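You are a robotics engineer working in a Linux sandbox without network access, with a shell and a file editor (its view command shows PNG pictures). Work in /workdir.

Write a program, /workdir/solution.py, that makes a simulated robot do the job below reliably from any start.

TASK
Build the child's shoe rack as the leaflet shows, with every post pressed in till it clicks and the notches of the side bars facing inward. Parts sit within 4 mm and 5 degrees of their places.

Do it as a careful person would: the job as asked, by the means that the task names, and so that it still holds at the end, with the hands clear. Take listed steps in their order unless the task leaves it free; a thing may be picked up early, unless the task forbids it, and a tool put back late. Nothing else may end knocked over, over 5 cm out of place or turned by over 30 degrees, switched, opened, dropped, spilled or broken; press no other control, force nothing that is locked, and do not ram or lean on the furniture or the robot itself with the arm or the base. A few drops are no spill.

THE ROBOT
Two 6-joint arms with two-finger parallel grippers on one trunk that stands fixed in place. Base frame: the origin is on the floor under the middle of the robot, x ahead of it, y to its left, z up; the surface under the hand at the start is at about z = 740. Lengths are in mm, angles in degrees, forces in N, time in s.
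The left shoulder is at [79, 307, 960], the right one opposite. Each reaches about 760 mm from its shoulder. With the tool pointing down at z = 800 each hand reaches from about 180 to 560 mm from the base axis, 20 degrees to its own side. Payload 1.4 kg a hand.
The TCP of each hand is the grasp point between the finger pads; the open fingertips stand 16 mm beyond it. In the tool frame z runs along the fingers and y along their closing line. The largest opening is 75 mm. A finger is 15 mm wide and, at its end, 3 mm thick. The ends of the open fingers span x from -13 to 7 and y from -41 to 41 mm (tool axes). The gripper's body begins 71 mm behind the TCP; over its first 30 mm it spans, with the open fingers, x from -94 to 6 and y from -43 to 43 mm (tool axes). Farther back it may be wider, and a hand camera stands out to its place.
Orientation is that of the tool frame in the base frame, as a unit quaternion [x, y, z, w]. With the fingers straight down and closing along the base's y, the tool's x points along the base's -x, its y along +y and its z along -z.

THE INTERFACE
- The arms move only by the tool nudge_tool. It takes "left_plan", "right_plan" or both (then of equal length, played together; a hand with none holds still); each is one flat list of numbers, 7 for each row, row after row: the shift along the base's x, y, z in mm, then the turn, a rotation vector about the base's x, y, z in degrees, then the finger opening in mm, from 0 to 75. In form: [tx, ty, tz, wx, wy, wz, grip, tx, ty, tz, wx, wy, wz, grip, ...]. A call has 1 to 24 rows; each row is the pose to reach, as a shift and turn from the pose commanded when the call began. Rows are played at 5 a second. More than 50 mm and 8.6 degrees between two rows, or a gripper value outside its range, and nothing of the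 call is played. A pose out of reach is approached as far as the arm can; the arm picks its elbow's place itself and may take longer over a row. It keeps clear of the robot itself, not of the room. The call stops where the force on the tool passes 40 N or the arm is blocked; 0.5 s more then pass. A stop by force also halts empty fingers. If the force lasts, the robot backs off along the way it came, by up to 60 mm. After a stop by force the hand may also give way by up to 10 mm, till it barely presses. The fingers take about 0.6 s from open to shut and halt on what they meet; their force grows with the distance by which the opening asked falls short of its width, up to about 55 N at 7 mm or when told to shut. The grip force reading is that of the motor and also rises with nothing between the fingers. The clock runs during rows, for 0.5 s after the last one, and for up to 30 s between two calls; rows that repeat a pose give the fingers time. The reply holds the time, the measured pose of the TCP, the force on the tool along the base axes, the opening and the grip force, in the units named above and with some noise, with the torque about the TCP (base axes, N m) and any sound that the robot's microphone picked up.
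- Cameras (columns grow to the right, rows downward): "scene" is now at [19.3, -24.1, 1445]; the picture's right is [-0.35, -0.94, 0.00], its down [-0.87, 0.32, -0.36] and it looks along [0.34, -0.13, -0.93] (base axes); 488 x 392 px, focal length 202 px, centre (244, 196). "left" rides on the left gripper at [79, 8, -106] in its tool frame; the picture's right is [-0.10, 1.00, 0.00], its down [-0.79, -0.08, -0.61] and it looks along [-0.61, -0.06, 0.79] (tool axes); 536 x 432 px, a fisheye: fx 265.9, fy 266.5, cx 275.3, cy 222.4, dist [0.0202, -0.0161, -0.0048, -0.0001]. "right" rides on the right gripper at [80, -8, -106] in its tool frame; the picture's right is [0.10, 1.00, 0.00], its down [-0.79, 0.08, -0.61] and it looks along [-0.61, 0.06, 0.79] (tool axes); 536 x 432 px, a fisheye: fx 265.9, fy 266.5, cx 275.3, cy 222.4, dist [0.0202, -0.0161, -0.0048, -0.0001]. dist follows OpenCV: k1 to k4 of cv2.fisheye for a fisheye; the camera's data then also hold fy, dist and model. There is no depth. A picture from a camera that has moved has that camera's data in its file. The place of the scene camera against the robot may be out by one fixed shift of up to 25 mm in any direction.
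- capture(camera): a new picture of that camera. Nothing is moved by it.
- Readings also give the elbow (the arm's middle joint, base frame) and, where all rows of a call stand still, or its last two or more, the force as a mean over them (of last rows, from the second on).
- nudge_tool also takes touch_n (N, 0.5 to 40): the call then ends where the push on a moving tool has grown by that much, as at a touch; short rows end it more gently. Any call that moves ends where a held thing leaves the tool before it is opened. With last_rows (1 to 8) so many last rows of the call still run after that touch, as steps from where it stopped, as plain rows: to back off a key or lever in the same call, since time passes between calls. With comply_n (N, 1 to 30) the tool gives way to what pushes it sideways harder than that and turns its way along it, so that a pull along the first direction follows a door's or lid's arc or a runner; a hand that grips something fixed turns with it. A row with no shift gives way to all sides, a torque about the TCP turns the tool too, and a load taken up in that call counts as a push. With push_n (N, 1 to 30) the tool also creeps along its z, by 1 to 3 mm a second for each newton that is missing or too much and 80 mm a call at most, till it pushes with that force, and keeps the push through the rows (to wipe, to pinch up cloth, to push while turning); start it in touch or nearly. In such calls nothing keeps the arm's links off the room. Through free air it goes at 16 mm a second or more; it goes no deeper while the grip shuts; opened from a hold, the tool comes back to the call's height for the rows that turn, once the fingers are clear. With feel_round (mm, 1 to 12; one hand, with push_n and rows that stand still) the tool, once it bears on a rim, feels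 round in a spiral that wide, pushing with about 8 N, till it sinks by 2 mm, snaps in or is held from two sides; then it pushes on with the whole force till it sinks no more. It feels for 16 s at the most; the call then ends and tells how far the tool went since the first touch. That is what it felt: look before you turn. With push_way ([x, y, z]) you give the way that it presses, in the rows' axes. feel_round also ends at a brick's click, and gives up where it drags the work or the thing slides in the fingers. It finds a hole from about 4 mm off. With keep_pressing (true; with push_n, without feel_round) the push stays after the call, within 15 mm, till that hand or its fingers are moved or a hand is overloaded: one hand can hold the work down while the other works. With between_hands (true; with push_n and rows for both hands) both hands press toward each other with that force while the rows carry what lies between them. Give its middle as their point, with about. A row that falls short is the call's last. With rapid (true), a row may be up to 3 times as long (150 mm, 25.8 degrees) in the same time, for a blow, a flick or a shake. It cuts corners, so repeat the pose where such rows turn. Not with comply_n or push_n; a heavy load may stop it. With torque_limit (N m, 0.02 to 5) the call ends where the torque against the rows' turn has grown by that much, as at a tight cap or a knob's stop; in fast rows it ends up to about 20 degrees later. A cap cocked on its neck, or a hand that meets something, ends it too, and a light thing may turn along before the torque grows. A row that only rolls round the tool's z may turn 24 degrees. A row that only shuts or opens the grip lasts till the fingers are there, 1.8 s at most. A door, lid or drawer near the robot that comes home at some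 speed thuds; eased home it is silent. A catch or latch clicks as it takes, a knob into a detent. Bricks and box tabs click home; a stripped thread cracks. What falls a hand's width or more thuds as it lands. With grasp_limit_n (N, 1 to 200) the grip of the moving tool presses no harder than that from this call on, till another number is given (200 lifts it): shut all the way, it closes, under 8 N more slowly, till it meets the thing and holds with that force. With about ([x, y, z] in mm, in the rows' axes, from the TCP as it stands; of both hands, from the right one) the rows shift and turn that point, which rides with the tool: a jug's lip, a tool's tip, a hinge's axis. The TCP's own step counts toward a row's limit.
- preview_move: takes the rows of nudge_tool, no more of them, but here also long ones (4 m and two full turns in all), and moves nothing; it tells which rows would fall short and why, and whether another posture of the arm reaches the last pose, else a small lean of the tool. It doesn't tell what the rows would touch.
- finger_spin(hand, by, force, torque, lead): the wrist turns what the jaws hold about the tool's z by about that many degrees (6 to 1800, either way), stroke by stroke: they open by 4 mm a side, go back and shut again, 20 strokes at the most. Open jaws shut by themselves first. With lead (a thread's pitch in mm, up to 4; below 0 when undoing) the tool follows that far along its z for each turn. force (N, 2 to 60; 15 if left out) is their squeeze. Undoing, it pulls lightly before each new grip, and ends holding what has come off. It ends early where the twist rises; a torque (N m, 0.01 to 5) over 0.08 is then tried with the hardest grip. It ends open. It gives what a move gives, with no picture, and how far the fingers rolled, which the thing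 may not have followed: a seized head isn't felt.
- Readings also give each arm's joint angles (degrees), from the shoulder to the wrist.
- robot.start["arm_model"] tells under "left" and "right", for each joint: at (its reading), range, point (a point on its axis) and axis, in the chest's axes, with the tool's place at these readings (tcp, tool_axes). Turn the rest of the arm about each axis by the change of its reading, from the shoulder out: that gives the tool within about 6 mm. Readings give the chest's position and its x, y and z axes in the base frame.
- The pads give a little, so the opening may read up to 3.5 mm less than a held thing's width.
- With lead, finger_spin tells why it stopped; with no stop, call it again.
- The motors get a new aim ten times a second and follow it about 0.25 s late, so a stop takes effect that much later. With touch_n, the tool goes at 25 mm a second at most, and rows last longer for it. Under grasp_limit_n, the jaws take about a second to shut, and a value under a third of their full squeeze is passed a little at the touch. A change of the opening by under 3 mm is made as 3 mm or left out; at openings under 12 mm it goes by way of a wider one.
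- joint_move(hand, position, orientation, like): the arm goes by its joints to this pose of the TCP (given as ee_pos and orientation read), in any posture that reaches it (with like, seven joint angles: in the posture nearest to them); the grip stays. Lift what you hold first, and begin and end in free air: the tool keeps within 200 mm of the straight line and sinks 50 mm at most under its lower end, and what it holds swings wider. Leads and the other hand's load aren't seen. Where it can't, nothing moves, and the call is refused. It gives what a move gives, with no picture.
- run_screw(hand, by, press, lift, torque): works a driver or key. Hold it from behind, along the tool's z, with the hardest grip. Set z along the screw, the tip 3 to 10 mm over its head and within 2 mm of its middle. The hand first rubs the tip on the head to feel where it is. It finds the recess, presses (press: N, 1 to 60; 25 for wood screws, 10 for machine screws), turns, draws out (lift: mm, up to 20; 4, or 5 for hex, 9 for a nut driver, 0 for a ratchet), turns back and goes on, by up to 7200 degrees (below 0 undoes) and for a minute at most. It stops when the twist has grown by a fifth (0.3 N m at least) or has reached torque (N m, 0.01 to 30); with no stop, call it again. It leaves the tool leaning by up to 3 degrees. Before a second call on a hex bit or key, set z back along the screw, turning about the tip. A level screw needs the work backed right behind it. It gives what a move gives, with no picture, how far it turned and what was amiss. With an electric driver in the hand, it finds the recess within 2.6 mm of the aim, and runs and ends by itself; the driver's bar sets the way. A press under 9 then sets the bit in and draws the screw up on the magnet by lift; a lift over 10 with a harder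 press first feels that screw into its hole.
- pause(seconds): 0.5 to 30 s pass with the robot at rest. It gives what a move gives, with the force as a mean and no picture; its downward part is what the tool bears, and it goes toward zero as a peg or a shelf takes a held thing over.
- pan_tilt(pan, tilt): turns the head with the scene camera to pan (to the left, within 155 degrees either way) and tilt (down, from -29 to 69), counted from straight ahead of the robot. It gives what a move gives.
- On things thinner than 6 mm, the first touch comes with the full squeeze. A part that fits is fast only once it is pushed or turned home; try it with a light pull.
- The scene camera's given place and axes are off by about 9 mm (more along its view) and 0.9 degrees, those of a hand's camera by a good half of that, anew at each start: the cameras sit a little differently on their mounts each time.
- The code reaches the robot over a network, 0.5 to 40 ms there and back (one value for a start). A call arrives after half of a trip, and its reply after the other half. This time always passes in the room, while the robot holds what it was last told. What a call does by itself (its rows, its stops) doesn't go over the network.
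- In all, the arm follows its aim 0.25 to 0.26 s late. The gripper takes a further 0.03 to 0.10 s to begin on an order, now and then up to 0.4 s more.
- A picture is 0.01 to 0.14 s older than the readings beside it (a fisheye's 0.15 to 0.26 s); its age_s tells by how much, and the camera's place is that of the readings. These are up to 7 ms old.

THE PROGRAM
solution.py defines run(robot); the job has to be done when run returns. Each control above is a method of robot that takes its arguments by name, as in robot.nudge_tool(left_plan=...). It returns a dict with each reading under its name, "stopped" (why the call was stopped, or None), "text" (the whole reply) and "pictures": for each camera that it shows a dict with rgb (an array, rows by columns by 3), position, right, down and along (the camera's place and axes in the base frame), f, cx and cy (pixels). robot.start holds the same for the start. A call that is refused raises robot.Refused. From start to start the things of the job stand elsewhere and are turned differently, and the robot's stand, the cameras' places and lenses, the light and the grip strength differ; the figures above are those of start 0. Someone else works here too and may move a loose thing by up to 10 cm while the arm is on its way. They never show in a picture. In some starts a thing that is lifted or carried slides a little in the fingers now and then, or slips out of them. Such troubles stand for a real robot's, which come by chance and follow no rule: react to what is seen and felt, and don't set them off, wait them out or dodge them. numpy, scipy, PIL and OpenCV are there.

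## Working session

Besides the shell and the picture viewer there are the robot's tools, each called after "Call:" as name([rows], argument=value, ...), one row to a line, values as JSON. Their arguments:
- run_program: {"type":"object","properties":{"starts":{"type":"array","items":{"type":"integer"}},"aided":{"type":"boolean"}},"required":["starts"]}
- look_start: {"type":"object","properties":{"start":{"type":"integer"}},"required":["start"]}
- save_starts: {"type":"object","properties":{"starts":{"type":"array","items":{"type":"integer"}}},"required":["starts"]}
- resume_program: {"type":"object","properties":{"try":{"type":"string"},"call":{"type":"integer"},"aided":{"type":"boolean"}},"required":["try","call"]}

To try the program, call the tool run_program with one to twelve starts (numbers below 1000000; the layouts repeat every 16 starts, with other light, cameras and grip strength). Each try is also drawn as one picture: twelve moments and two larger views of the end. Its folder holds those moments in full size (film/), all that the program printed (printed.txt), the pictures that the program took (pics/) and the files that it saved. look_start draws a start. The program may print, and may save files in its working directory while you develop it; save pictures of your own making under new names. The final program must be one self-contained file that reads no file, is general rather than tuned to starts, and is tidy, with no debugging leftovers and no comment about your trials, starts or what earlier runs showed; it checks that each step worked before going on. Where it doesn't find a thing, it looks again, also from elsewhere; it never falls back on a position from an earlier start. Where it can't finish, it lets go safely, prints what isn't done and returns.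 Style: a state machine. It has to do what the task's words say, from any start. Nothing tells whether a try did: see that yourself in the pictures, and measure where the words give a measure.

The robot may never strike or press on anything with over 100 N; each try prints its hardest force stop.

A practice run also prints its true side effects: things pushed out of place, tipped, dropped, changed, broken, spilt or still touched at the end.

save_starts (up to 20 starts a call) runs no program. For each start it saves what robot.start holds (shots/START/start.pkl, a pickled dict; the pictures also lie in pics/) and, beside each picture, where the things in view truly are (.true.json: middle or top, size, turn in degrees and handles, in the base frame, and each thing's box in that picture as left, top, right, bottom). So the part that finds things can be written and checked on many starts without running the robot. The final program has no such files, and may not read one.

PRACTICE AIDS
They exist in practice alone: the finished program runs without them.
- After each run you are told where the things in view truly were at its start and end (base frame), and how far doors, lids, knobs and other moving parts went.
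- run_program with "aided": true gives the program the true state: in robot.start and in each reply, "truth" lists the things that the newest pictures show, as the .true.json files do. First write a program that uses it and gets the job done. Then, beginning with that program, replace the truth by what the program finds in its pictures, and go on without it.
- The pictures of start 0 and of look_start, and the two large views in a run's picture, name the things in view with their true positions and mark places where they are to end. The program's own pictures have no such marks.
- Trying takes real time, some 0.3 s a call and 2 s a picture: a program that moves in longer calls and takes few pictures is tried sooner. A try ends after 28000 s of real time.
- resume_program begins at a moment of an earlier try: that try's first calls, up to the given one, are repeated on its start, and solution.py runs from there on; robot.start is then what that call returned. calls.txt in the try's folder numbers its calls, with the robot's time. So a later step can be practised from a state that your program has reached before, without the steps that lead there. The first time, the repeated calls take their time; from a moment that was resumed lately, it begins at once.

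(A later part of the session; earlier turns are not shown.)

```bash
cd /workdir && for s in 9 0 5 3; do echo "== $s"; uniq -c runs/025_start$s/printed.txt | cut -c1-170 | head -14; done; grep -n "^#.*\(pick\|set_down\|hand_over\|search\)\|TROUBLE" runs/025_start9/trace.txt | cut -c1-150 | sed -n '5,60p' | grep -v "post (\|rail ("
```

```text
== 9
      1 lower far right post: stopped in row 7 (left hand): the arm was blocked; the commanded pose is now the measured one
      1 right middle bar, fit: stopped in row 6 (right hand): the held thing left the tool; the commanded pose is now the measured one
      1 right middle bar, recover: the middle bar has slipped out of the fingers
      4 right middle bar, choose: no hand can bring a middle bar there
      1 upper near right post: stopped in row 9 (left hand): the arm was blocked; the commanded pose is now the measured one
      1 left top bar, fit: stopped in row 6 (left hand): the held thing left the tool; the commanded pose is now the measured one
      1 left top bar, recover: the top bar has slipped out of the fingers
      9 left top bar, choose: no hand can bring a top bar there
      1 Not done: left top bar, upper far rail, upper middle rail, upper near rail
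      1 calls 571 real 1741 {'preview_move': 112, 'preview_move n': 90, 'nudge_tool': 1164, 'nudge_tool n': 299, 'capture': 198, 'capture n': 97, 'pause': 135, 'pause n':
== 0
      1 right middle bar, carry: dropped on purpose
     10 right middle bar, choose: no hand can bring a middle bar there
      1 Not done: right middle bar, lower far rail, lower middle rail, lower near rail, upper far left post, upper far right post, upper near left post, upper near right 
      1 calls 247 real 749 {'preview_move': 67, 'preview_move n': 50, 'nudge_tool': 444, 'nudge_tool n': 116, 'capture': 97, 'capture n': 43, 'pause': 59, 'pause n': 38}
== 5
      1 lower far left post, carry: dropped on purpose
      1 left middle bar, pick: stopped in row 6 (left hand): the force on the tool passed its limit at 44 N (the readings are from after the stop); the commanded pose is 
      1 left middle bar, pick: stopped in row 4 (left hand): the force on the tool passed its limit at 40 N (the readings are from after the stop); the commanded pose is 
      1 lower far rail, carry: dropped on purpose
     11 upper near right post, choose: no hand can bring a post there
      1 Not done: upper near right post, left top bar, right top bar, upper far rail, upper middle rail, upper near rail
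      1 calls 521 real 1473 {'preview_move': 89, 'preview_move n': 95, 'nudge_tool': 971, 'nudge_tool n': 262, 'capture': 181, 'capture n': 86, 'pause': 113, 'pause n': 7
== 3
      1 lower near right post: stopped in row 6 (left hand): the arm was blocked; the commanded pose is now the measured one
      7 left top bar, choose: no hand can bring a top bar there
      1 The rack is built.
      1 calls 682 real 2026 {'preview_move': 103, 'preview_move n': 106, 'nudge_tool': 1359, 'nudge_tool n': 349, 'capture': 250, 'capture n': 120, 'pause': 162, 'pause n
182:#166 pick: left middle bar ('left', 1.7, array([435.1, 498.4, 765. ]), array([-0., -0., -1.]))
220:#197 pick: right middle bar ('right', 4.2, array([325.8,  -4. , 763.7]), array([ 0.1, -0.2, -1. ]))
231:  TROUBLE stopped in row 6 (right hand): the held thing left the tool; the commanded pose is now the measured one
233:  TROUBLE the middle bar has slipped out of the fingers
241:  TROUBLE no hand can bring a middle bar there
244:  TROUBLE no hand can bring a middle bar there
247:  TROUBLE no hand can bring a middle bar there
250:  TROUBLE no hand can bring a middle bar there
253:#214 pick: right middle bar ('right', 41.9, array([279.9, -11.6, 761.8]), array([ 0.2, -0.3, -0.9]))
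263:#226 hand_over: right middle bar ('right', 21.2, array([ 342.2,  -51.3, 1151. ]), array([ 0.9,  0.3, -0. ]))
277:#245 hand_over: right middle bar ('left', 11.1, array([ 293.6,   57.1, 1080.9]), array([ 0.8, -0.6,  0. ]))
589:#516 pick: left top bar ('left', 1.7, array([369. , 366.4, 762.4]), array([ 0.5,  0. , -0.9]))
599:  TROUBLE stopped in row 6 (left hand): the held thing left the tool; the commanded pose is now the measured one
601:  TROUBLE the top bar has slipped out of the fingers
609:#533 search: left top bar 
613:#537 pick: right top bar ('right', 2.7, array([317.7, -69. , 762.3]), array([ 0.4, -0.3, -0.9]))
649:  TROUBLE no hand can bring a top bar there
652:  TROUBLE no hand can bring a top bar there
655:  TROUBLE no hand can bring a top bar there
658:  TROUBLE no hand can bring a top bar there
661:  TROUBLE no hand can bring a top bar there
664:  TROUBLE no hand can bring a top bar there
667:  TROUBLE no hand can bring a top bar there
670:  TROUBLE no hand can bring a top bar there
673:  TROUBLE no hand can bring a top bar there
```

```bash
cd /workdir && ls runs/025_start9 runs/025_start9/film | head -40; cat dev/drop.py
```

```text
runs/025_start9:
calls.txt
film
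film.png
over
pics
printed.txt
snaps
solution.py
trace.txt

runs/025_start9/film:
00_0s.png
01_33s.png
02_72s.png
03_106s.png
04_149s.png
05_214s.png
06_268s.png
07_373s.png
08_520s.png
09_647s.png
10_758s.png
11_875s.png
# practice only: lets parts fall on purpose, to exercise the recovery
PLANS = {0: {'middle bar': 55, 'top bar': -55}, 5: {'post': 0, 'rail': None}}
_carry = Job.carry
def carry(s):
    me = next((n for n in PLANS if np.allclose(pickle.load(open(f'/workdir/shots/{n}/start.pkl', 'rb'))['left_ee_pos'], s.robot.start['left_ee_pos'], atol=.3)), None)
    b = s.belief; part = next(b.held(h) for h in HANDS if b.held(h)); hand = part.hand
    if me is None or part.kind is not s.seat.kind or part.kind.name not in PLANS[me]: return _carry(s)
    roll = PLANS[me].pop(part.kind.name)
    if roll is not None:
        lo, hi = s.room.low + 60, s.room.high - 60; R = np.random.default_rng(1).uniform([*lo, 0], [*hi, 360], (1500, 3))
        rest = part.kind.rests[0] if roll else at(0, 0, 50) @ turn('y', 35)
        P = np.array([at(x, y, TABLE + 42 * bool(roll) + 20 * (not roll)) @ turn('z', a) @ turn('x', k * roll) @ rest @ at(0, 0, -20 * bool(roll)) for x, y, a in R for k in (1, -1)])
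        free = s.room.distance(moved_balls(P, part.kind.balls) * [1, 1, 0, 1] + [0, 0, TABLE + 70, 0], [part]).min(1)
        near = np.array([min(norm(apply(t.pose, t.kind.shape.points)[:, :2] - p[:2, 3]).min() for t in b.known() if not t.hand) for p in P])
        T = P @ inv(part.pose); c = s.planner.rate(hand, T, 60, 'pick', part) + (45 - free) / 5 + np.maximum(70 - near, 0) / 5
        log('DROP', part.kind.name, c.min(), P[c.argmin()][:3, 3]); s.reach(hand, T[c.argmin()], way=-UP)
    s.arms[hand].grip(60); s.robot.pause(seconds=1); s.arms[hand].withdraw(-way_in('pick', b.tool(hand)), 55); s.write_off(part)
    raise Trouble('dropped on purpose')
Job.carry = carry
```

```bash
cd /workdir && sed -n '589,612p' runs/025_start9/trace.txt | cut -c1-200; python - <<'E'
import cv2,glob,numpy as np
ims=[cv2.imread(f) for f in ['runs/025_start9/over/%s.jpg'%n for n in sorted(x.split('/')[-1][:-4] for x in glob.glob('runs/025_start9/over/*.jpg')) if 519<=int(n)<=537]]
ims=[cv2.resize(i,None,fx=.8,fy=.8) for i in ims][:4]
while len(ims)<4: ims.append(0*ims[0])
cv2.imwrite('v/a.png',np.vstack([np.hstack(ims[:2]),np.hstack(ims[2:4])]))
E
```

```text
#516 pick: left top bar ('left', 1.7, array([369. , 366.4, 762.4]), array([ 0.5,  0. , -0.9]))
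      #518 t=795 left 24 rows [370.4 357.8 827.5] F [ 0.7 -0.8  2.6] w 38.7 stops so far: 2
      #519 t=797 left 4 rows [372.2 359.5 814.7] F [-0.1  0.4  2. ] w 38.7 stops so far: 2
    look #520 left 0.2s known 21 to13:71/124 sh0:87/86 po1:34/56 po3:87/61 | shelf [ 0.5  8.9 -0.5]; top bar [-5.   8.   0.3]
      #523 t=800 left 9 rows [375.5 360.2 763.5] F [-0.1  0.7  1.6] w 38.7 stops so far: 2
      #524 t=801 left 2 rows [376.  360.4 763.6] F [0.1 0.1 4.7] w 17.6 stops so far: 2
      #526 t=803 left 6 rows [377.6 360.3 823.4] F [-0.1 -0.5 -3.4] w 17.6 stops so far: 2
#526 carry: left top bar 
#526 fit: left top bar ('left', 0.4, array([379.1, 154.7, 991.2]), array([ 0.5,  0.1, -0.9]))
      #528 t=805 left 19 rows [418.  321.2 992.8] F [ 0.3  0.8 -2.4] w 0.0 heard: thud | stops so far: 2 | stopped in row 6 (left hand): the held thing left the tool; the commanded pose is now the mea
  TROUBLE stopped in row 6 (left hand): the held thing left the tool; the commanded pose is now the measured one
#528 recover: left top bar 
  TROUBLE the top bar has slipped out of the fingers
#528 recover: left top bar 
      #529 t=806 left 2 rows [417.2 321.6 992.3] F [-0.6  0.8 -0.4] w 36.0 stops so far: 2
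#529 choose: left top bar 
#529 review: left top bar 
      #531 t=809 right 11 rows [271.5 -71.8 966. ] F [-0.9 -3.3 -3.2] w 74.5 stops so far: 2
    look #532 right 0.6s known 20 sh0:87/184 mi11:93/90 mi12:79/94 to14:96/113 ra2:98/52 po1:58/33 po9:92/81 po6:51/62 po5:91/62 po10:100/80 po4:94/36 po3:98/39 ra20:109/62 ra18:92/50 ra17:88/37 | she
#533 choose: left top bar 
#533 search: left top bar 
      #535 t=813 left 9 rows [365.6 324.6 956.3] F [-4.  -0.6 -1.7] w 75.0 stops so far: 2
    look #536 left 0.8s known 21 sh0:93/235 mi12:92/66 to14:100/100 mi11:92/60 ra2:53/43 po1:69/91 po5:97/58 po9:84/71 po6:37/62 po10:53/13 po3:100/16 po4:21/14 ra20:88/49 ra18:96/26 ra17:65/21 to13:8
#537 choose: left top bar 
```

View /workdir/v/a.png

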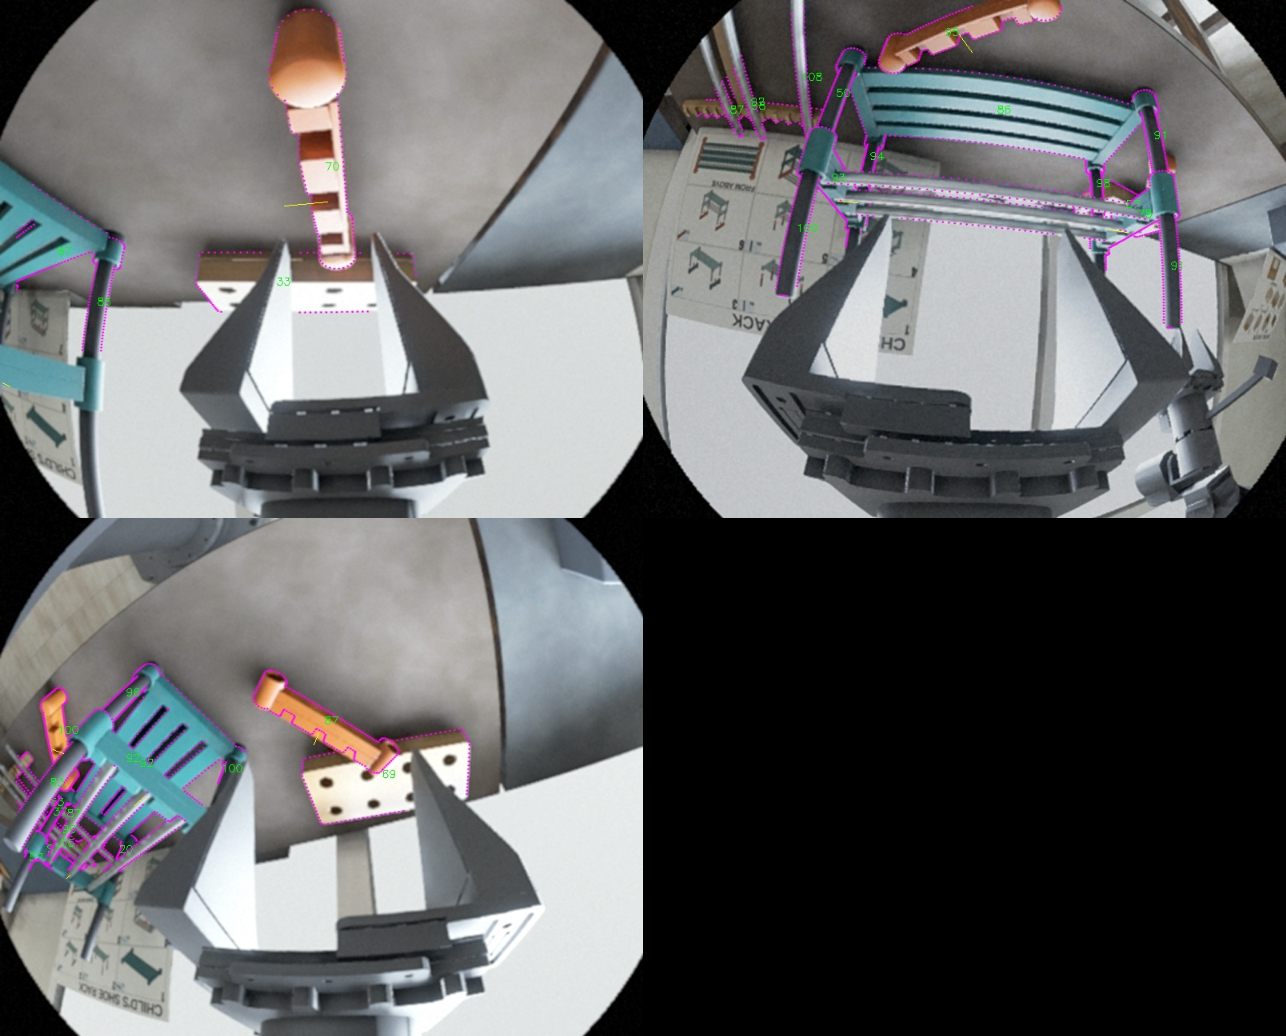

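```bash
cd /workdir && ls runs/025_start9/snaps | grep choose | tail -3; ls runs/025_start0/snaps | grep choose | tail -2; ls runs/025_start5/snaps | grep choose | tail -2;  ls runs/025_start3/snaps | grep choose | tail -12 | tr '\n' ' '; cat > dev/t94.py <<'E'
from common import *
np.set_printoptions(precision=1,linewidth=220)
job=snap(sys.argv[1],int(sys.argv[2]),'choose'); pl=job.planner; pl.whim=0; pl.daring=float(sys.argv[3]); pl.shunned=[]
seat=job.seat; part=job.loose(seat.kind)[0]; G=GRASPS[part.kind]; print(seat.name,part.pose.round(2))
val,_=pl.seatings(part,G,seat)
for h in HANDS:
    c=pl.options(h,part,G,[part.pose],'pick')[0][0]; air=pl.options(h,part,G,pl.stations(part.kind),'meet')[0]
    print(h,'pick',{i:round(x,1) for i,x in enumerate(c) if x<99}); print('  seat',{i:round(x,1) for i,x in enumerate(val[h]) if x<99}); print('  air',{i:int(np.isfinite(air[:,i]).sum()) for i in np.flatnonzero(c<99)})
ap=pl.apart(part.kind,G); print(len(G),{i:list(np.flatnonzero(ap[i]==0)) for i in range(len(G)-18,len(G),2)})
E
python dev/t94.py 25.9 $(ls runs/025_start9/snaps | grep choose | tail -1 | cut -c6-8) 0 | sed 's/np.float64//g; s/np.int64//g; s/[()]//g' | cut -c1-900
```

```text
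state537_choose.pkl
state565_choose.pkl
state567_choose.pkl
state241_choose.pkl
state243_choose.pkl
state490_choose.pkl
state517_choose.pkl
state426_choose.pkl state453_choose.pkl state493_choose.pkl state530_choose.pkl state532_choose.pkl state552_choose.pkl state586_choose.pkl state588_choose.pkl state611_choose.pkl state632_choose.pkl state651_choose.pkl state678_choose.pkl left top bar [[ -0.   -0.8   0.6 431.9]
 [ -0.1  -0.6  -0.8 313.7]
 [  1.   -0.1  -0.1 763.4]
 [  0.    0.    0.    1. ]]
left pick {91: 1.0}
  seat {4: 0.4, 6: 0.2, 12: 0.5, 18: 0.2}
  air {91: 1}
right pick {}
  seat {18: 0.6}
  air {}
96 {78: [0, 2, 3, 5, 7, 8, 11, 13, 14, 17, 19, 20, 22, 25, 26, 28, 30, 32, 34, 36, 38, 40, 42, 44, 46, 48, 50, 52, 54, 55, 56, 57, 59, 60, 61, 63, 64, 65, 66, 69, 70, 72, 73, 74, 76, 79, 81, 83, 84, 86, 88, 91, 95], 80: [0, 2, 3, 5, 7, 8, 11, 13, 14, 17, 19, 20, 22, 25, 26, 28, 30, 32, 34, 36, 38, 40, 42, 44, 46, 48, 50, 52, 54, 55, 56, 57, 58, 59, 61, 62, 63, 65, 66, 69, 70, 72, 73, 74, 76, 79, 81, 83, 84, 86, 88, 93, 95], 82: [0, 1, 2, 3, 4, 5, 6, 7, 8, 9, 11, 13, 14, 17, 19, 21, 23, 25, 26, 28, 29, 30, 31, 32, 34, 36, 38, 40, 42, 43, 44, 45, 46, 47, 48, 49, 50, 51, 52, 53, 54, 55, 56, 57, 58, 59, 60, 61, 62, 63, 64, 65, 66, 67, 68, 69, 70, 71, 72, 73, 74, 76, 79, 81, 83, 84, 86, 88, 91, 93], 84: [1, 2, 3, 4, 5, 6, 9, 10, 11, 12, 15, 16, 18, 21, 22, 23, 24, 25, 27, 29, 31, 33, 35, 37, 39, 41, 43, 44, 45, 47, 48, 49, 51, 52, 53, 54, 55, 56, 57, 58, 59, 60, 62, 63, 64, 67, 68, 69, 71, 72
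```

```bash
cd /workdir && sed -n '/^def tool/,/^def [a-z]*(/p' src/a_geometry.py; sed -n '/^class Kinematics/,$p' src/a_geometry.py; python - <<'E'
import pickle
s=pickle.load(open('/workdir/shots/0/start.pkl','rb'))
for j in s['arm_model']['left']['joints'] if 'joints' in s['arm_model']['left'] else s['arm_model']['left']: print(j)
E
```

```text
def tool(p, azimuth=0.0, tilt=0.0):
    """A hand at p that points down, tilted toward the azimuth (both in degrees)."""
    return at(*p) @ turn("z", azimuth) @ turn("y", 180 - tilt)


def heading(v):
class Kinematics:
    """One arm: a swivel, three parallel pitch joints and two crossing wrist joints."""

    def __init__(self, start, hand):
        model, chest = start["arm_model"][hand], np.array(start["chest position"])
        self.home = np.array(model["at"])[JOINTS] * DEG
        self.limits = np.array(model["range"])[JOINTS] * DEG
        self.points = np.array(model["point"])[JOINTS] + chest
        self.axes = unit(np.array(model["axis"])[JOINTS])
        axes = Rotation.from_matrix(np.array(model["tool_axes"]).T).as_matrix()
        self.tcp = pose(axes, model["tcp"] + chest)
        p, a = self.points, self.axes
        self.wrist = p[5] + a[5] * ((p[4] - p[5]) @ a[5])

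    def frames(self, q):
        """How each link has moved from its home pose: (..., 6, 4, 4)."""
        q = np.asarray(q) - self.home
        out = np.zeros(q.shape + (4, 4))
        T = np.eye(4)
        for i in range(6):
            K = hat(self.axes[i])
            R = np.eye(3) + np.sin(q[..., i, None, None]) * K + (1 - np.cos(q[..., i, None, None])) * (K @ K)
            E = np.zeros(R.shape[:-2] + (4, 4))
            E[..., :3, :3], E[..., :3, 3], E[..., 3, 3] = R, self.points[i] - R @ self.points[i], 1
            T = out[..., i, :, :] = T @ E
        return out

    def forward(self, q):
        return self.frames(q)[..., 5, :, :] @ self.tcp

    def joint_lines(self, q):
        F = self.frames(q)
        R = F[..., :3, :3]
        return (R @ self.points[..., None])[..., 0] + F[..., :3, 3], (R @ self.axes[..., None])[..., 0]

    def jacobian(self, q, point):
        """Motion of a point that rides with the tool, and the tool's turn, for each joint."""
        p, a = self.joint_lines(q)
        return np.swapaxes(np.concatenate([np.cross(a, np.asarray(point)[..., None, :] - p), a], -1), -1, -2)

    def weight_torque(self, q):
        """About what each joint bears of the arm's weight, in N m."""
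        p, a = self.joint_lines(q)
        hand = p[5] + 0.35 * (self.forward(q)[:3, 3] - p[5])
        masses = [(1, (p[1] + p[2]) / 2, 1.2), (2, (p[2] + p[3]) / 2, 1.0), (3, p[4], 0.45), (4, p[5], 0.4),
                  (5, hand, 0.7)]
        return sum(np.sum(a * np.cross(c - p, -0.00981 * m * UP), 1) * (np.arange(6) <= link) for link, c, m in masses)

    def inverse(self, T):
        """Joint angles for an array of tool poses; NaN where the arm is too short."""
        p, a = self.points, self.axes
        M = T @ inv(self.tcp)
        R = M[..., :3, :3]
        wrist = R @ self.wrist + M[..., :3, 3] - p[0]
        q1 = angle_about(a[0], self.wrist - p[0], wrist)
        wrist, roll = turned(a[0], -q1, wrist) + p[0], turned(a[0], -q1, R @ a[5])
        yaw = unit(np.cross(a[1], roll)) * np.sign(np.cross(a[1], a[5]) @ a[4])
        pitch = angle_about(a[1], a[4], yaw)
        q5 = angle_about(yaw, turned(a[1], pitch, a[5]), roll)
        q6 = angle_about(roll, yaw, turned(a[0], -q1, R @ a[4]))
        flat = np.eye(3) - np.outer(a[1], a[1])
        goal = (wrist - turned(a[1], pitch, self.wrist - p[3]) - p[1]) @ flat
        upper, fore = (p[2] - p[1]) @ flat, (p[3] - p[2]) @ flat
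        cos = (np.sum(goal ** 2, -1) - upper @ upper - fore @ fore) / (2 * norm(upper) * norm(fore))
        bend = angle_about(a[1], upper, fore)
        q3 = np.sign(bend) * np.arccos(np.where(np.abs(cos) < 1, cos, np.nan)) - bend
        q2 = angle_about(a[1], upper + turned(a[1], q3, fore), goal)
        q = self.home + np.stack([q1, q2, q3, pitch - q2 - q3, q5, q6], -1)
        middle = self.limits.mean(1)
        return (q - middle + np.pi) % (2 * np.pi) - np.pi + middle

    def margin(self, q, elbow=22):
        """Distance to the nearest end of a joint's range, in degrees; the elbow is to stay bent by the given angle."""
        limits = self.limits.copy()
        limits[2, 0] = elbow * DEG
        return np.nan_to_num(np.minimum(q - limits[:, 0], limits[:, 1] - q).min(-1) / DEG, nan=-90.0)
at
range
point
axis
slides
tcp
tool_axes
```

```bash
cd /workdir && for a in "25.0 243" "25.5 517" "25.3 532"; do python dev/t94.py $a 0 | sed 's/np.float64//g; s/np.int64//g; s/[()]//g' | head -10 | cut -c1-400; done; python - <<'E'
import pickle,numpy as np
s=pickle.load(open('/workdir/shots/0/start.pkl','rb'))
print(s['arm_model']['left']['range'])
E
```

```text
right middle bar [[ -0.   -0.5   0.8 214.6]
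 [ -0.   -0.8  -0.5 -34.3]
 [  1.   -0.    0.  752.7]
 [  0.    0.    0.    1. ]]
left pick {}
  seat {}
  air {}
right pick {}
  seat {1: 0.1, 3: 0.0, 5: 0.0, 7: 0.2, 11: 0.0, 13: 0.0, 17: 0.0, 19: 5.2, 23: 4.3, 25: 0.1, 31: 0.2, 41: 2.6, 69: 0.0, 73: 0.0, 77: 0.0}
  air {}
upper near right post [[ -0.    0.    1.  481.2]
 [  0.    1.   -0.  376.2]
 [ -1.   -0.   -0.  741.9]
 [  0.    0.    0.    1. ]]
left pick {}
  seat {2: 1.8, 3: 1.8, 6: 1.3, 7: 1.3, 12: 3.6, 13: 3.6}
  air {}
right pick {}
  seat {0: 1.8, 1: 1.8, 2: 1.5, 3: 1.5, 4: 3.0, 5: 3.0}
  air {}
left top bar [[  1.    0.2  -0.  676.8]
 [ -0.2   1.   -0.  164.2]
 [  0.    0.    1.  739.3]
 [  0.    0.    0.    1. ]]
left pick {}
  seat {4: 0.7, 6: 0.4, 12: 0.3, 18: 0.3}
  air {}
right pick {}
  seat {}
  air {}
[[-148.0, 173.0], [-88.0, 118.0], [0.0, 0.0], [2.0, 175.0], [-88.0, 88.0], [2.0, 178.0], [-118.0, 118.0]]
```

```bash
cd /workdir && cat dev/t86.py | head -20; python dev/t86.py 25.3 13 | cut -c1-150 | tail -22;  grep -n "^#\|TROUBLE" runs/025_start3/trace.txt | sed -n '/#493/,/#56/p' | cut -c1-140 | uniq | head -50
```

```text
from common import *
np.set_printoptions(precision=1)
f=folder(sys.argv[1]); last=None; idx=int(sys.argv[2])
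for a in sorted(glob.glob(f+'/snaps/look*.pkl'),key=number):
    n=number(a); job=load_obj(a); b=job.belief; r=b.things[idx]
    s=(r.pose is not None and tuple((r.pose[:3,3]/10).round()),r.base and r.base.kind.name,r.misses)
    if s!=last and not r.hand: print('before',n,r.pose is not None and (r.pose[:3,3],r.pose[:3,2]),s[1:],'seen',r.seen)
    last=s
before 8 False (None, 0) seen 0
before 12 (array([425.7, 150.4, 740. ]), array([-0., -0.,  1.])) (None, 0) seen 1
before 16 (array([421.9, 144.1, 740.1]), array([-0., -0.,  1.])) (None, 0) seen 2
before 20 (array([419.7, 145.2, 740.1]), array([-0., -0.,  1.])) (None, 0) seen 3
before 24 (array([417.2, 141.9, 740.1]), array([-0., -0.,  1.])) (None, 0) seen 4
before 39 (array([414.9, 137.9, 740.1]), array([-0., -0.,  1.])) (None, 0) seen 4
before 531 (array([ 417.6, -230.5,  970. ]), array([-0., -0.,  1.])) ('shelf', 0) seen 51
543:#493 choose: upper near right post 
544:#493 pick: right top bar ('right', 4.9, array([361.8, 139.9, 761.2]), array([ 0.7, -0. , -0.7]))
553:#506 carry: right top bar 
554:#506 fit: right top bar ('right', 0.2, array([ 363.4, -218.7,  988.7]), array([ 0.7, -0.1, -0.7]))
576:#526 secure: right top bar 
582:#530 choose: right top bar 
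583:#530 check_bar: right top bar 
586:#532 choose: right top bar 
587:  TROUBLE no hand can bring a top bar there
588:#532 recover: left top bar 
589:#532 choose: left top bar 
590:  TROUBLE no hand can bring a top bar there
591:#532 recover: left top bar 
592:#532 choose: left top bar 
593:  TROUBLE no hand can bring a top bar there
594:#532 recover: left top bar 
595:#532 choose: left top bar 
596:  TROUBLE no hand can bring a top bar there
597:#532 recover: left top bar 
598:#532 choose: left top bar 
599:  TROUBLE no hand can bring a top bar there
600:#532 recover: left top bar 
601:#532 choose: left top bar 
602:  TROUBLE no hand can bring a top bar there
603:#532 recover: left top bar 
604:#532 choose: left top bar 
605:  TROUBLE no hand can bring a top bar there
606:#532 recover: left top bar 
607:#532 choose: left top bar 
608:#532 pick: left top bar ('left', 39.3, array([672. , 167.6, 767.5]), array([ 0.6, -0.1, -0.8]))
617:#543 carry: left top bar 
618:#543 set_down: left top bar ('left', 11.4, array([430.5, 329.5, 769.4]), array([ 0.6,  0.1, -0.8]))
624:#552 choose: left top bar 
625:#552 pick: left top bar ('left', 4.2, array([438. , 320.4, 762.3]), array([-0.1,  0.5, -0.9]))
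632:#561 carry: left top bar 
```

```bash
cd /workdir && python dev/t86.py 25.3 14 | cut -c1-150 | tail -12; python dev/t81.py 25.3 2>&1 | grep -i "top" | cut -c1-250 | head; python - <<'E'
import sys; sys.path.insert(0,'dev')
from common import *
j=snap('25.3',532,'choose'); print(j.room.window,j.room.low,j.room.high,j.belief.shelf.pose[:3,3],j.stowed and [j.belief.things.index(x) for x in j.stowed])
E
grep -n "set_down\|hand_over" runs/025_start3/trace.txt | cut -c1-150
```

```text
before 8 False (None, 0) seen 0
before 204 (array([650.6, 121.5, 752.5]), array([-0.2, -1. ,  0. ])) (None, 0) seen 1
before 208 (array([650. , 121.8, 752.5]), array([-0.2, -1. ,  0. ])) (None, 1) seen 1
before 216 (array([673.1, 152.8, 740. ]), array([0., 0., 1.])) (None, 0) seen 2
before 242 (array([676.6, 164. , 739.9]), array([ 0., -0.,  1.])) (None, 0) seen 3
before 557 (array([437.3, 326.2, 740. ]), array([0., 0., 1.])) (None, 0) seen 35
before 587 (array([477.9,  73.4, 970.1]), array([-0., -0.,  1.])) ('shelf', 0) seen 41
before 662 (array([478.2,  75.3, 969.8]), array([ 0., -0.,  1.])) ('shelf', 0) seen 46
510 top[-154.    5.  295.] t1 z
519 top[-155.    2.  275.] t1 z
525 top[-152.   -0.  250.] t1 z
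531 top[-154.    0.  249.] t0 z
565 top[156.   3. 295.] t1 z
575 top[155.  -0. 275.] t1 z
580 top[155.   1. 251.] t1 z
587 top[155.   1. 249.] t0 z
694.0361298315113 [ 302.49 -536.27] [733.53 452.25] [447.25 -78.14 740.04] []
426:#388 hand_over: upper far right post ('left', 6.5, array([ 345.1,   37.7, 1147.2]), array([ 0.4, -0.9,  0.2]))
507:#460 hand_over: upper near right post ('left', 6.3, array([ 346.3,   40.9, 1147.9]), array([ 0.4, -0.9,  0.3]))
618:#543 set_down: left top bar ('left', 11.4, array([430.5, 329.5, 769.4]), array([ 0.6,  0.1, -0.8]))
```

View /workdir/runs/025_start3/film/00_0s.png

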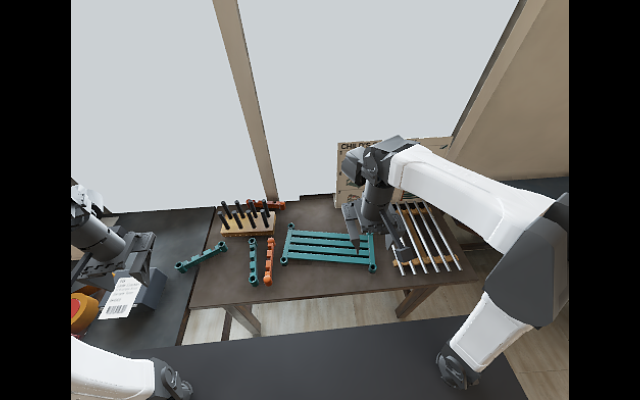

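```bash
cd /workdir && python dev/t86.py 25.6 9 | cut -c1-150 | head -24; echo; for i in 3 4 5 6 7 8 9 10; do python dev/t86.py 25.5 $i | cut -c1-150 | grep -v "post block\|shelf\|before 8 " | sed "s/^/$i /"; done | head -30
```

```text
before 8 False (None, 0) seen 0
before 12 (array([630.3, 388.7, 807. ]), array([-0., -0.,  1.])) ('post block', 0) seen 0
before 16 (array([632.2, 383. , 807. ]), array([-0., -0.,  1.])) ('post block', 0) seen 0
before 24 (array([631.9, 366.8, 806.9]), array([-0., -0.,  1.])) ('post block', 0) seen 0
before 32 False (None, 0) seen 0
before 36 (array([344.3, 640.3, 748. ]), array([-1.,  0., -0.])) (None, 0) seen 1
before 108 (array([344.3, 640.6, 746.4]), array([-1.,  0., -0.])) (None, 1) seen 2
before 114 (array([344.3, 641.1, 746.4]), array([-1.,  0., -0.])) (None, 2) seen 2
before 130 (array([563.5, 513.6, 748. ]), array([-1.,  0., -0.])) (None, 0) seen 3
before 134 (array([563.5, 513.9, 748. ]), array([-1.,  0., -0.])) (None, 1) seen 3
before 141 (array([563.5, 514.2, 748. ]), array([-1.,  0., -0.])) (None, 2) seen 3
before 153 (array([255.4, 336.8, 748. ]), array([-0.4,  0.9,  0. ])) (None, 0) seen 4
before 200 (array([254.6, 336.3, 748.2]), array([-0.5,  0.9, -0. ])) (None, 0) seen 6
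before 214 (array([255. , 336.5, 748.2]), array([-0.5,  0.9, -0. ])) (None, 0) seen 9
before 239 (array([255.4, 336.8, 748.2]), array([-0.5,  0.9, -0. ])) (None, 1) seen 9
before 245 (array([ 593.4, -163.8,  747. ]), array([-1.,  0., -0.])) (None, 0) seen 10
before 278 (array([ 591.7, -165.1,  749.3]), array([-1.,  0.,  0.])) (None, 0) seen 12
before 290 (array([ 591.9, -164.9,  749.4]), array([-1.,  0.,  0.])) (None, 0) seen 12
before 313 (array([ 591.9, -165.1,  749.4]), array([-1.,  0.,  0.])) (None, 0) seen 12
before 406 (array([ 582. , -173.1,  753.3]), array([-1.,  0.,  0.])) (None, 0) seen 16
before 578 (array([ 414.1, -102.7,  928.4]), array([ 0., -0.,  1.])) ('shelf', 0) seen 35
before 592 (array([ 413.5, -103.4,  928.4]), array([ 0., -0.,  1.])) ('shelf', 1) seen 35
before 596 False (None, 0) seen 35
before 600 (array([277.4, 156.4, 748. ]), array([0., 1., 0.])) (None, 0) seen 36

3 before 98 False (None, 0) seen 4
3 before 121 (array([268.5, 311.4, 747.9]), array([-1. ,  0.1,  0. ])) (None, 0) seen 5
3 before 227 (array([268.7, 312.7, 747.9]), array([-1. ,  0.1,  0. ])) (None, 1) seen 6
3 before 233 (array([268.7, 312.7, 747.9]), array([-1. ,  0.1,  0. ])) (None, 2) seen 6
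3 before 243 False (None, 0) seen 6
3 before 247 (array([476.1, 369.2, 747.9]), array([ 1., -0., -0.])) (None, 0) seen 7
3 before 391 (array([475.4, 364.5, 747.3]), array([ 1., -0., -0.])) (None, 0) seen 9
3 before 414 (array([477.4, 376.1, 745.6]), array([ 1., -0., -0.])) (None, 0) seen 10
3 before 422 (array([477.4, 374.9, 744.8]), array([ 1., -0.,  0.])) (None, 0) seen 11
3 before 444 (array([479.2, 375.1, 744.2]), array([ 1., -0., -0.])) (None, 0) seen 13
```

```bash
cd /workdir && python - <<'E'
import sys; sys.path.insert(0,'dev')
from common import *
f=folder('25.5'); last=None
for a in sorted(glob.glob(f+'/snaps/truth*.pkl'),key=number):
    t=[(x['centre'],x['yaw']) for x in pickle.load(open(a,'rb')) if x['name']=='rack post' and x['centre'][2]<775]
    if t and t!=last: print(number(a),t); last=t
print([number(a) for a in sorted(glob.glob(f+'/snaps/look*.pkl'),key=number) if 90<number(a)<250])
f=folder('25.6'); print([number(a) for a in sorted(glob.glob(f+'/snaps/look*.pkl'),key=number) if number(a)<250])
E
```

```text
98 [([302.0, 339.0, 762.0], -107.0)]
227 [([302.0, 339.0, 762.0], -109.0)]
243 [([293.0, 336.0, 748.0], 95.0)]
414 [([292.0, 342.0, 748.0], 95.0)]
[98, 102, 107, 114, 118, 121, 123, 135, 143, 147, 150, 152, 163, 171, 175, 178, 180, 191, 203, 207, 210, 212, 222, 227, 233, 243, 247]
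[8, 12, 16, 20, 24, 28, 32, 36, 40, 43, 47, 54, 58, 62, 65, 70, 72, 83, 91, 95, 104, 108, 112, 114, 123, 130, 134, 139, 141, 153, 163, 167, 172, 174, 186, 193, 197, 200, 202, 204, 210, 214, 224, 228, 233, 235, 239, 245, 249]
```

```bash
cd /workdir && cat > dev/t95.py <<'E'
from t62 import *
ims=[]
for a in sys.argv[1:]:
    run,n=a.split(':'); n=int(n); job,v,F=replay(run,n)
    im=overlay(job.sight,v,[t for t in job.belief.known() if t.kind is POST and not t.base and not t.hand] or [job.belief.shelf],s=1); cv2.putText(im,a,(5,15),0,.5,(0,255,255),1); ims.append(im[:330])
mont(ims,'/workdir/v/a.png',3,1)
E
python dev/t95.py 25.5:118 25.5:243 25.5:414 25.6:32 25.6:123 25.6:141 25.6:239 25.5:98 25.5:227
```

```text
(no output)
```

View /workdir/v/a.png

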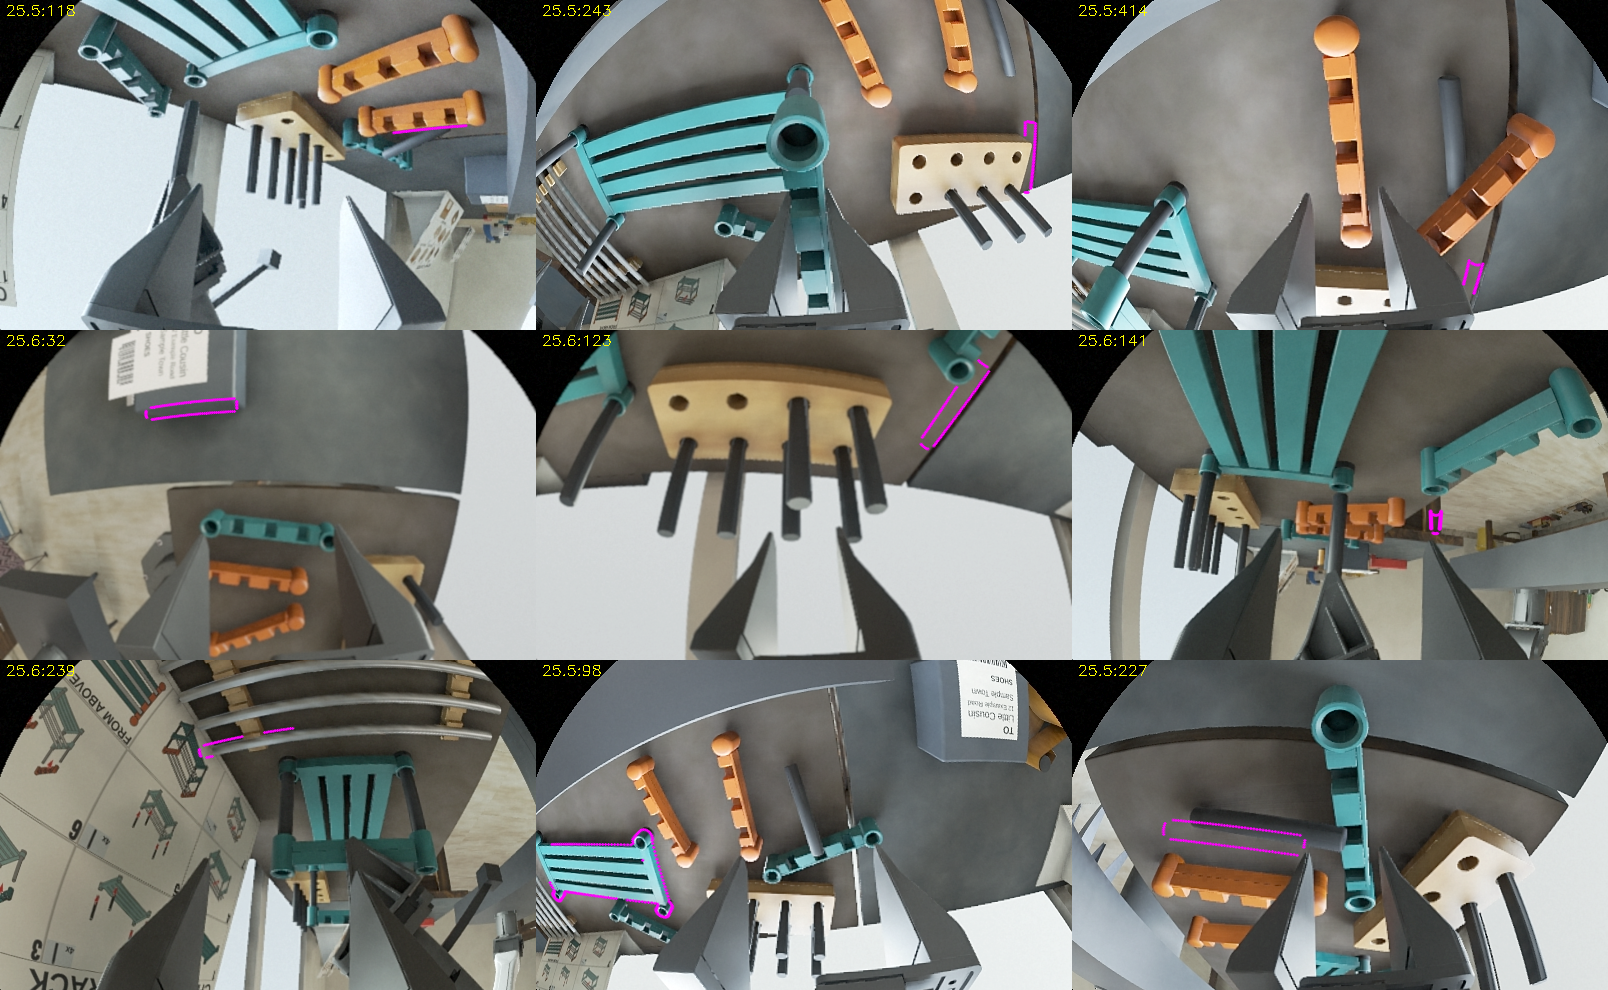

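```bash
cd /workdir && cat > dev/x.py <<'E'
from ed import sub
sub('src/d_sight.py',
'''    return -1.4 * np.log(np.maximum(np.maximum(r, g), b) + 20)
''','''    return 2.5 * np.log((b + 20) / (r + 20))
''',
'''            if fit and fit.count > 30 and view.shows(apply(fit.pose, kind.ends)).all() and not self.taken(thing, inv(back) @ fit.pose):
''','''            if fit and fit.count > 30 and self.is_whole(view, kind, fit.pose) and not self.taken(thing, inv(back) @ fit.pose):
''',
'''    @staticmethod
    def slide(view, X):''','''    @staticmethod
    def is_whole(view, kind, X):
        """Whether both ends of a find are in view; a post also has to stand out all round, as no seam or shadow does."""
        if kind is POST:
            side, z = unit(np.cross(UP, inv(X)[:3, 3])), np.linspace(-45, 45, 10)[:, None] * UP
            patches = [z, z + 14 * side, z - 14 * side, z / 9 + 72 * UP, z / 9 - 72 * UP]
            middle, *around = np.median(sample(view.signal(kind.colour), view.pixels(apply(X, np.array(patches)))), 1)
            if middle < np.sort(around)[-2] + 0.12 or middle < max(around[:2]) + 0.12:
                return False
        return view.shows(apply(X, kind.ends)).all()

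    @staticmethod
    def slide(view, X):''')
E
(cd dev && python x.py); cat > dev/t96.py <<'E'
from common import *
run=sys.argv[1]; idx=int(sys.argv[2]); lo,hi=map(int,sys.argv[3].split(',')); f=folder(run); out=[]
for a in sorted(glob.glob(f+'/snaps/look*.pkl'),key=number):
    n=number(a)
    if not lo<=n<=hi: continue
    job=snap(run,n); b=job.belief; h,p=picture(f,n); t=b.things[idx]
    if t.pose is not None: b.lose(t)
    job.sight.restock=lambda *a:None
    v=job.sight.view(h,p); job.sight.follow_known(v); job.sight.discover(v,(job.room.window-480,job.room.window+10))
    out.append(f'{n}:'+('-' if t.pose is None else str(t.pose[:3,3].round().astype(int).tolist())+'%.0f'%heading(t.pose[:3,2])))
print(' '.join(out))
E
python dev/t96.py 25.5 3 98,517 & python dev/t96.py 25.6 9 20,390; wait
```

```text
20:[513, -162, 748]-1 24:- 28:- 32:- 36:- 40:- 43:- 47:- 54:- 58:- 62:- 65:- 70:- 72:- 83:- 91:- 95:- 104:- 108:- 112:- 114:- 123:- 130:- 134:- 139:- 141:- 153:- 163:- 167:- 172:- 174:- 186:- 193:- 197:- 200:- 202:- 204:- 210:- 214:- 224:- 228:- 233:- 235:- 239:- 245:- 249:- 259:- 271:- 278:- 290:- 298:- 309:- 313:- 316:- 320:- 324:- 328:- 338:- 346:- 354:- 358:- 361:- 363:- 373:- 383:- 387:-
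98:- 102:- 107:- 114:- 118:- 121:- 123:- 135:- 143:- 147:- 150:- 152:- 163:- 171:- 175:- 178:- 180:- 191:- 203:- 207:- 210:- 212:- 222:- 227:- 233:- 243:- 247:- 250:- 252:- 256:- 262:- 268:- 275:- 280:- 283:- 285:- 287:- 294:- 298:- 309:- 313:- 324:- 337:- 345:- 356:- 364:- 375:- 379:- 383:- 387:- 391:- 395:- 400:- 407:- 414:- 422:- 431:- 440:- 444:- 448:- 451:- 453:- 464:- 474:- 479:- 482:- 484:- 494:- 502:- 506:- 509:- 511:-
```

```bash
cd /workdir && cat > dev/t97.py <<'E'
from common import *
ims=[]
for a in sys.argv[1:]:
    run,n=a.split(':'); n=int(n); f=folder(run); job=snap(run,n); b=job.belief; h,p=picture(f,n); t=b.things[3]
    if t.pose is not None: b.lose(t)
    v=job.sight.view(h,p); job.sight.follow_known(v); c=job.sight.candidates(v,t,(job.room.window-480,job.room.window+10))
    print(a,[(np.round(x).astype(int).tolist(),round(job.sight.locate(v,t,*x)[0],2)) for x in c])
    s=v.signal('black'); s=np.clip(128+200*(s-np.median(s[v.open>0])),0,255).astype(np.uint8); ims.append(cv2.cvtColor(s,cv2.COLOR_GRAY2BGR)[:330])
mont(ims,'/workdir/v/a.png',3,1)
E
python dev/t97.py 25.5:98 25.5:243 25.5:414 25.5:227 25.5:247 25.5:422
```

```text
25.5:98 [([298, 332, 5], np.float64(0.56)), ([143, 50, 90], 0), ([198, 502, 5], 0), ([148, 492, 90], 0), ([148, 325, 90], 0), ([146, 180, 90], 0), ([443, 400, 175], 0), ([473, 400, 0], 0)]
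25.5:243 [([446, 392, 175], 0), ([346, 340, 20], np.float64(0.21)), ([543, 225, 85], 0)]
25.5:414 [([286, 338, 5], np.float64(0.3)), ([416, 395, 175], 0), ([238, 438, 50], 0), ([391, 398, 175], 0)]
25.5:227 [([71, 228, 85], 0), ([101, 258, 40], 0), ([298, 325, 170], np.float64(0.6)), ([271, 415, 0], 0), ([136, 190, 90], 0), ([103, 302, 45], 0), ([416, 412, 175], 0), ([116, 78, 60], 0)]
25.5:247 [([98, 212, 95], 0), ([101, 180, 95], 0), ([541, 200, 90], 0)]
25.5:422 [([68, 305, 90], 0), ([68, 175, 90], 0), ([108, 312, 90], 0), ([68, 240, 90], 0), ([111, 150, 35], 0), ([98, 200, 130], 0)]
```

View /workdir/v/a.png

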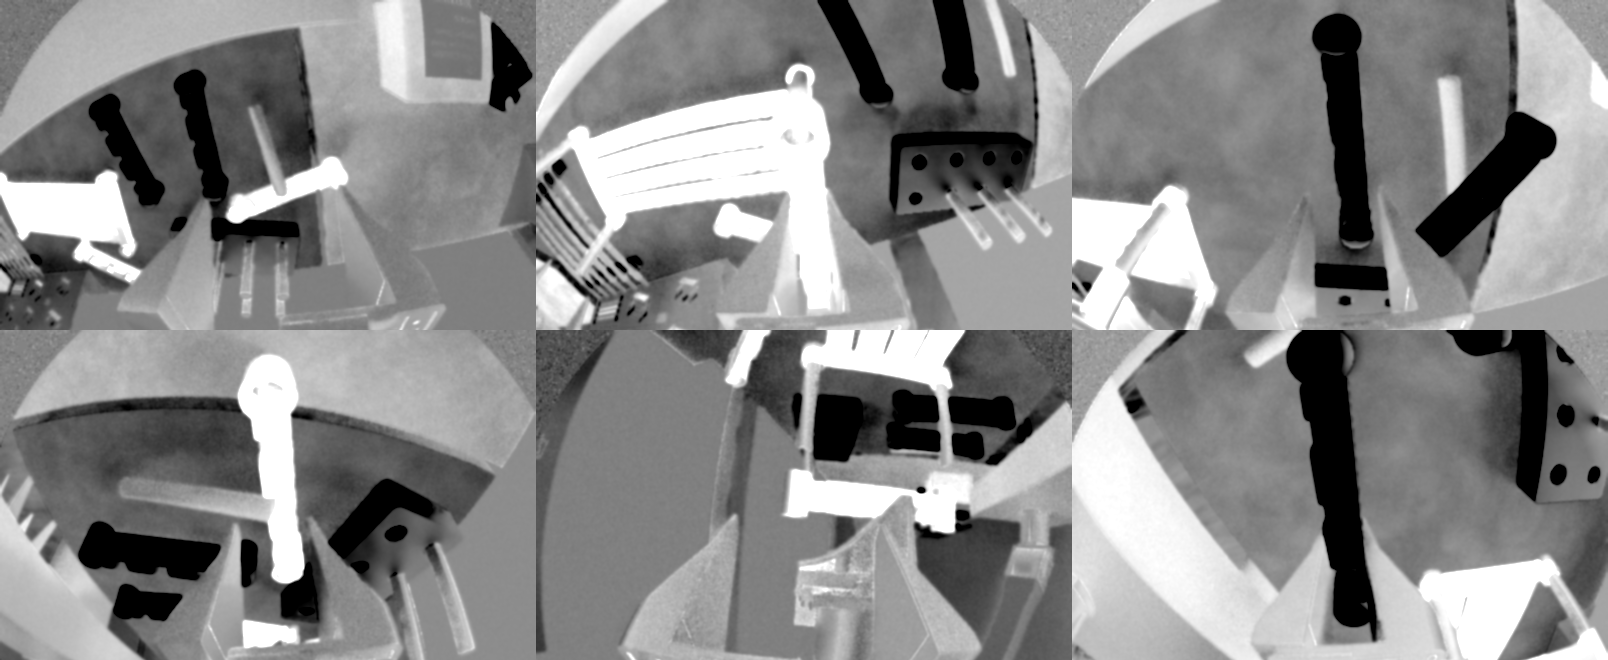

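```bash
cd /workdir && cp src_bak_025/d_sight.py src/d_sight.py && cat > dev/x.py <<'E'
from ed import sub
sub('src/d_sight.py',
'''    return -1.4 * np.log(np.maximum(np.maximum(r, g), b) + 20)
''','''    return 2.5 * np.log((b + 20) / (r + 20))
''',
'''            if fit and fit.count > 30 and view.shows(apply(fit.pose, kind.ends)).all() and not self.taken(thing, inv(back) @ fit.pose):
''','''            whole = fit and fit.count > 30 and view.shows(apply(fit.pose, kind.ends)).all()
            if whole and not self.taken(thing, inv(back) @ fit.pose):
''',
'''        Three more unknowns tell how much wider it looks than it is. A hand sees its own load only roughly, end on.
''','''        Three more unknowns tell how much wider it looks than it is. A hand sees its own load only roughly, end on.
        A rod goes by its shading, but a post that lies on the table by its hue.
''',
'''        if kind.round:
            return self.fit_rod(''','''        if kind is RAIL or kind is POST and (self.belief.camera(view.name) @ start)[2, 3] > TABLE + 40:
            return self.fit_rod(''')
E
(cd dev && python x.py); python dev/t96.py 25.5 3 98,517 & python dev/t96.py 25.6 9 20,390; wait
```

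```text
20:[591, -246, 748]179 24:- 28:- 32:- 36:- 40:- 43:- 47:- 54:- 58:- 62:- 65:- 70:- 72:- 83:- 91:- 95:- 104:- 108:- 112:- 114:- 123:- 130:- 134:- 139:- 141:- 153:- 163:- 167:- 172:- 174:- 186:- 193:- 197:- 200:- 202:- 204:- 210:- 214:- 224:- 228:- 233:- 235:- 239:- 245:- 249:- 259:- 271:- 278:- 290:- 298:- 309:- 313:[671, 154, 748]87 316:- 320:- 324:- 328:- 338:- 346:- 354:- 358:- 361:- 363:- 373:- 383:- 387:-
98:[299, 334, 748]4 102:[299, 336, 748]5 107:- 114:- 118:- 121:- 123:- 135:- 143:- 147:- 150:- 152:[493, -354, 763]163 163:- 171:- 175:- 178:- 180:- 191:- 203:- 207:- 210:- 212:- 222:[299, 326, 749]174 227:- 233:[299, 329, 748]176 243:- 247:- 250:- 252:- 256:- 262:- 268:- 275:- 280:- 283:- 285:- 287:- 294:- 298:- 309:- 313:- 324:- 337:- 345:- 356:- 364:- 375:- 379:- 383:- 387:[473, -199, 748]74 391:- 395:- 400:[290, 336, 747]3 407:[289, 335, 748]4 414:- 422:- 431:- 440:- 444:- 448:- 451:- 453:- 464:- 474:- 479:- 482:- 484:- 494:- 502:- 506:- 509:- 511:-
```

```bash
cd /workdir && python dev/t97.py 25.5:98 25.5:102 25.5:152 25.5:222 25.5:233 25.5:387 25.5:400 25.5:407 25.5:414 25.6:313 25.6:20 | sed 's/np.float64//g' | python -c "
import sys,ast
for l in sys.stdin:
    a,b=l.split(' ',1); print(a,sorted(ast.literal_eval(b),key=lambda x:-x[1])[:2])"
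```

```text
25.5:98 [([298, 332, 5], 0.73), ([143, 50, 90], 0.45)]
25.5:102 [([301, 335, 5], 0.85), ([328, 338, 5], 0.71)]
25.5:152 [([498, -358, 160], 0.88), ([508, -392, 60], 0.52)]
25.5:222 [([298, 328, 170], 0.67), ([271, 415, 0], 0.54)]
25.5:233 [([298, 330, 175], 0.69), ([131, 185, 85], 0.47)]
25.5:387 [([448, -192, 75], 1.0), ([131, -330, 100], 0.43)]
25.5:400 [([288, 330, 5], 0.99), ([353, 395, 0], 0.46)]
25.5:407 [([291, 335, 5], 0.72), ([341, 408, 0], 0.47)]
25.5:414 [([286, 338, 5], 0.5), ([391, 398, 175], 0.38)]
25.6:313 [([654, 155, 90], 1.0), ([654, -225, 65], 0.53)]
25.6:20 [([516, -162, 0], 0.85), ([551, -242, 175], 0.83)]
```

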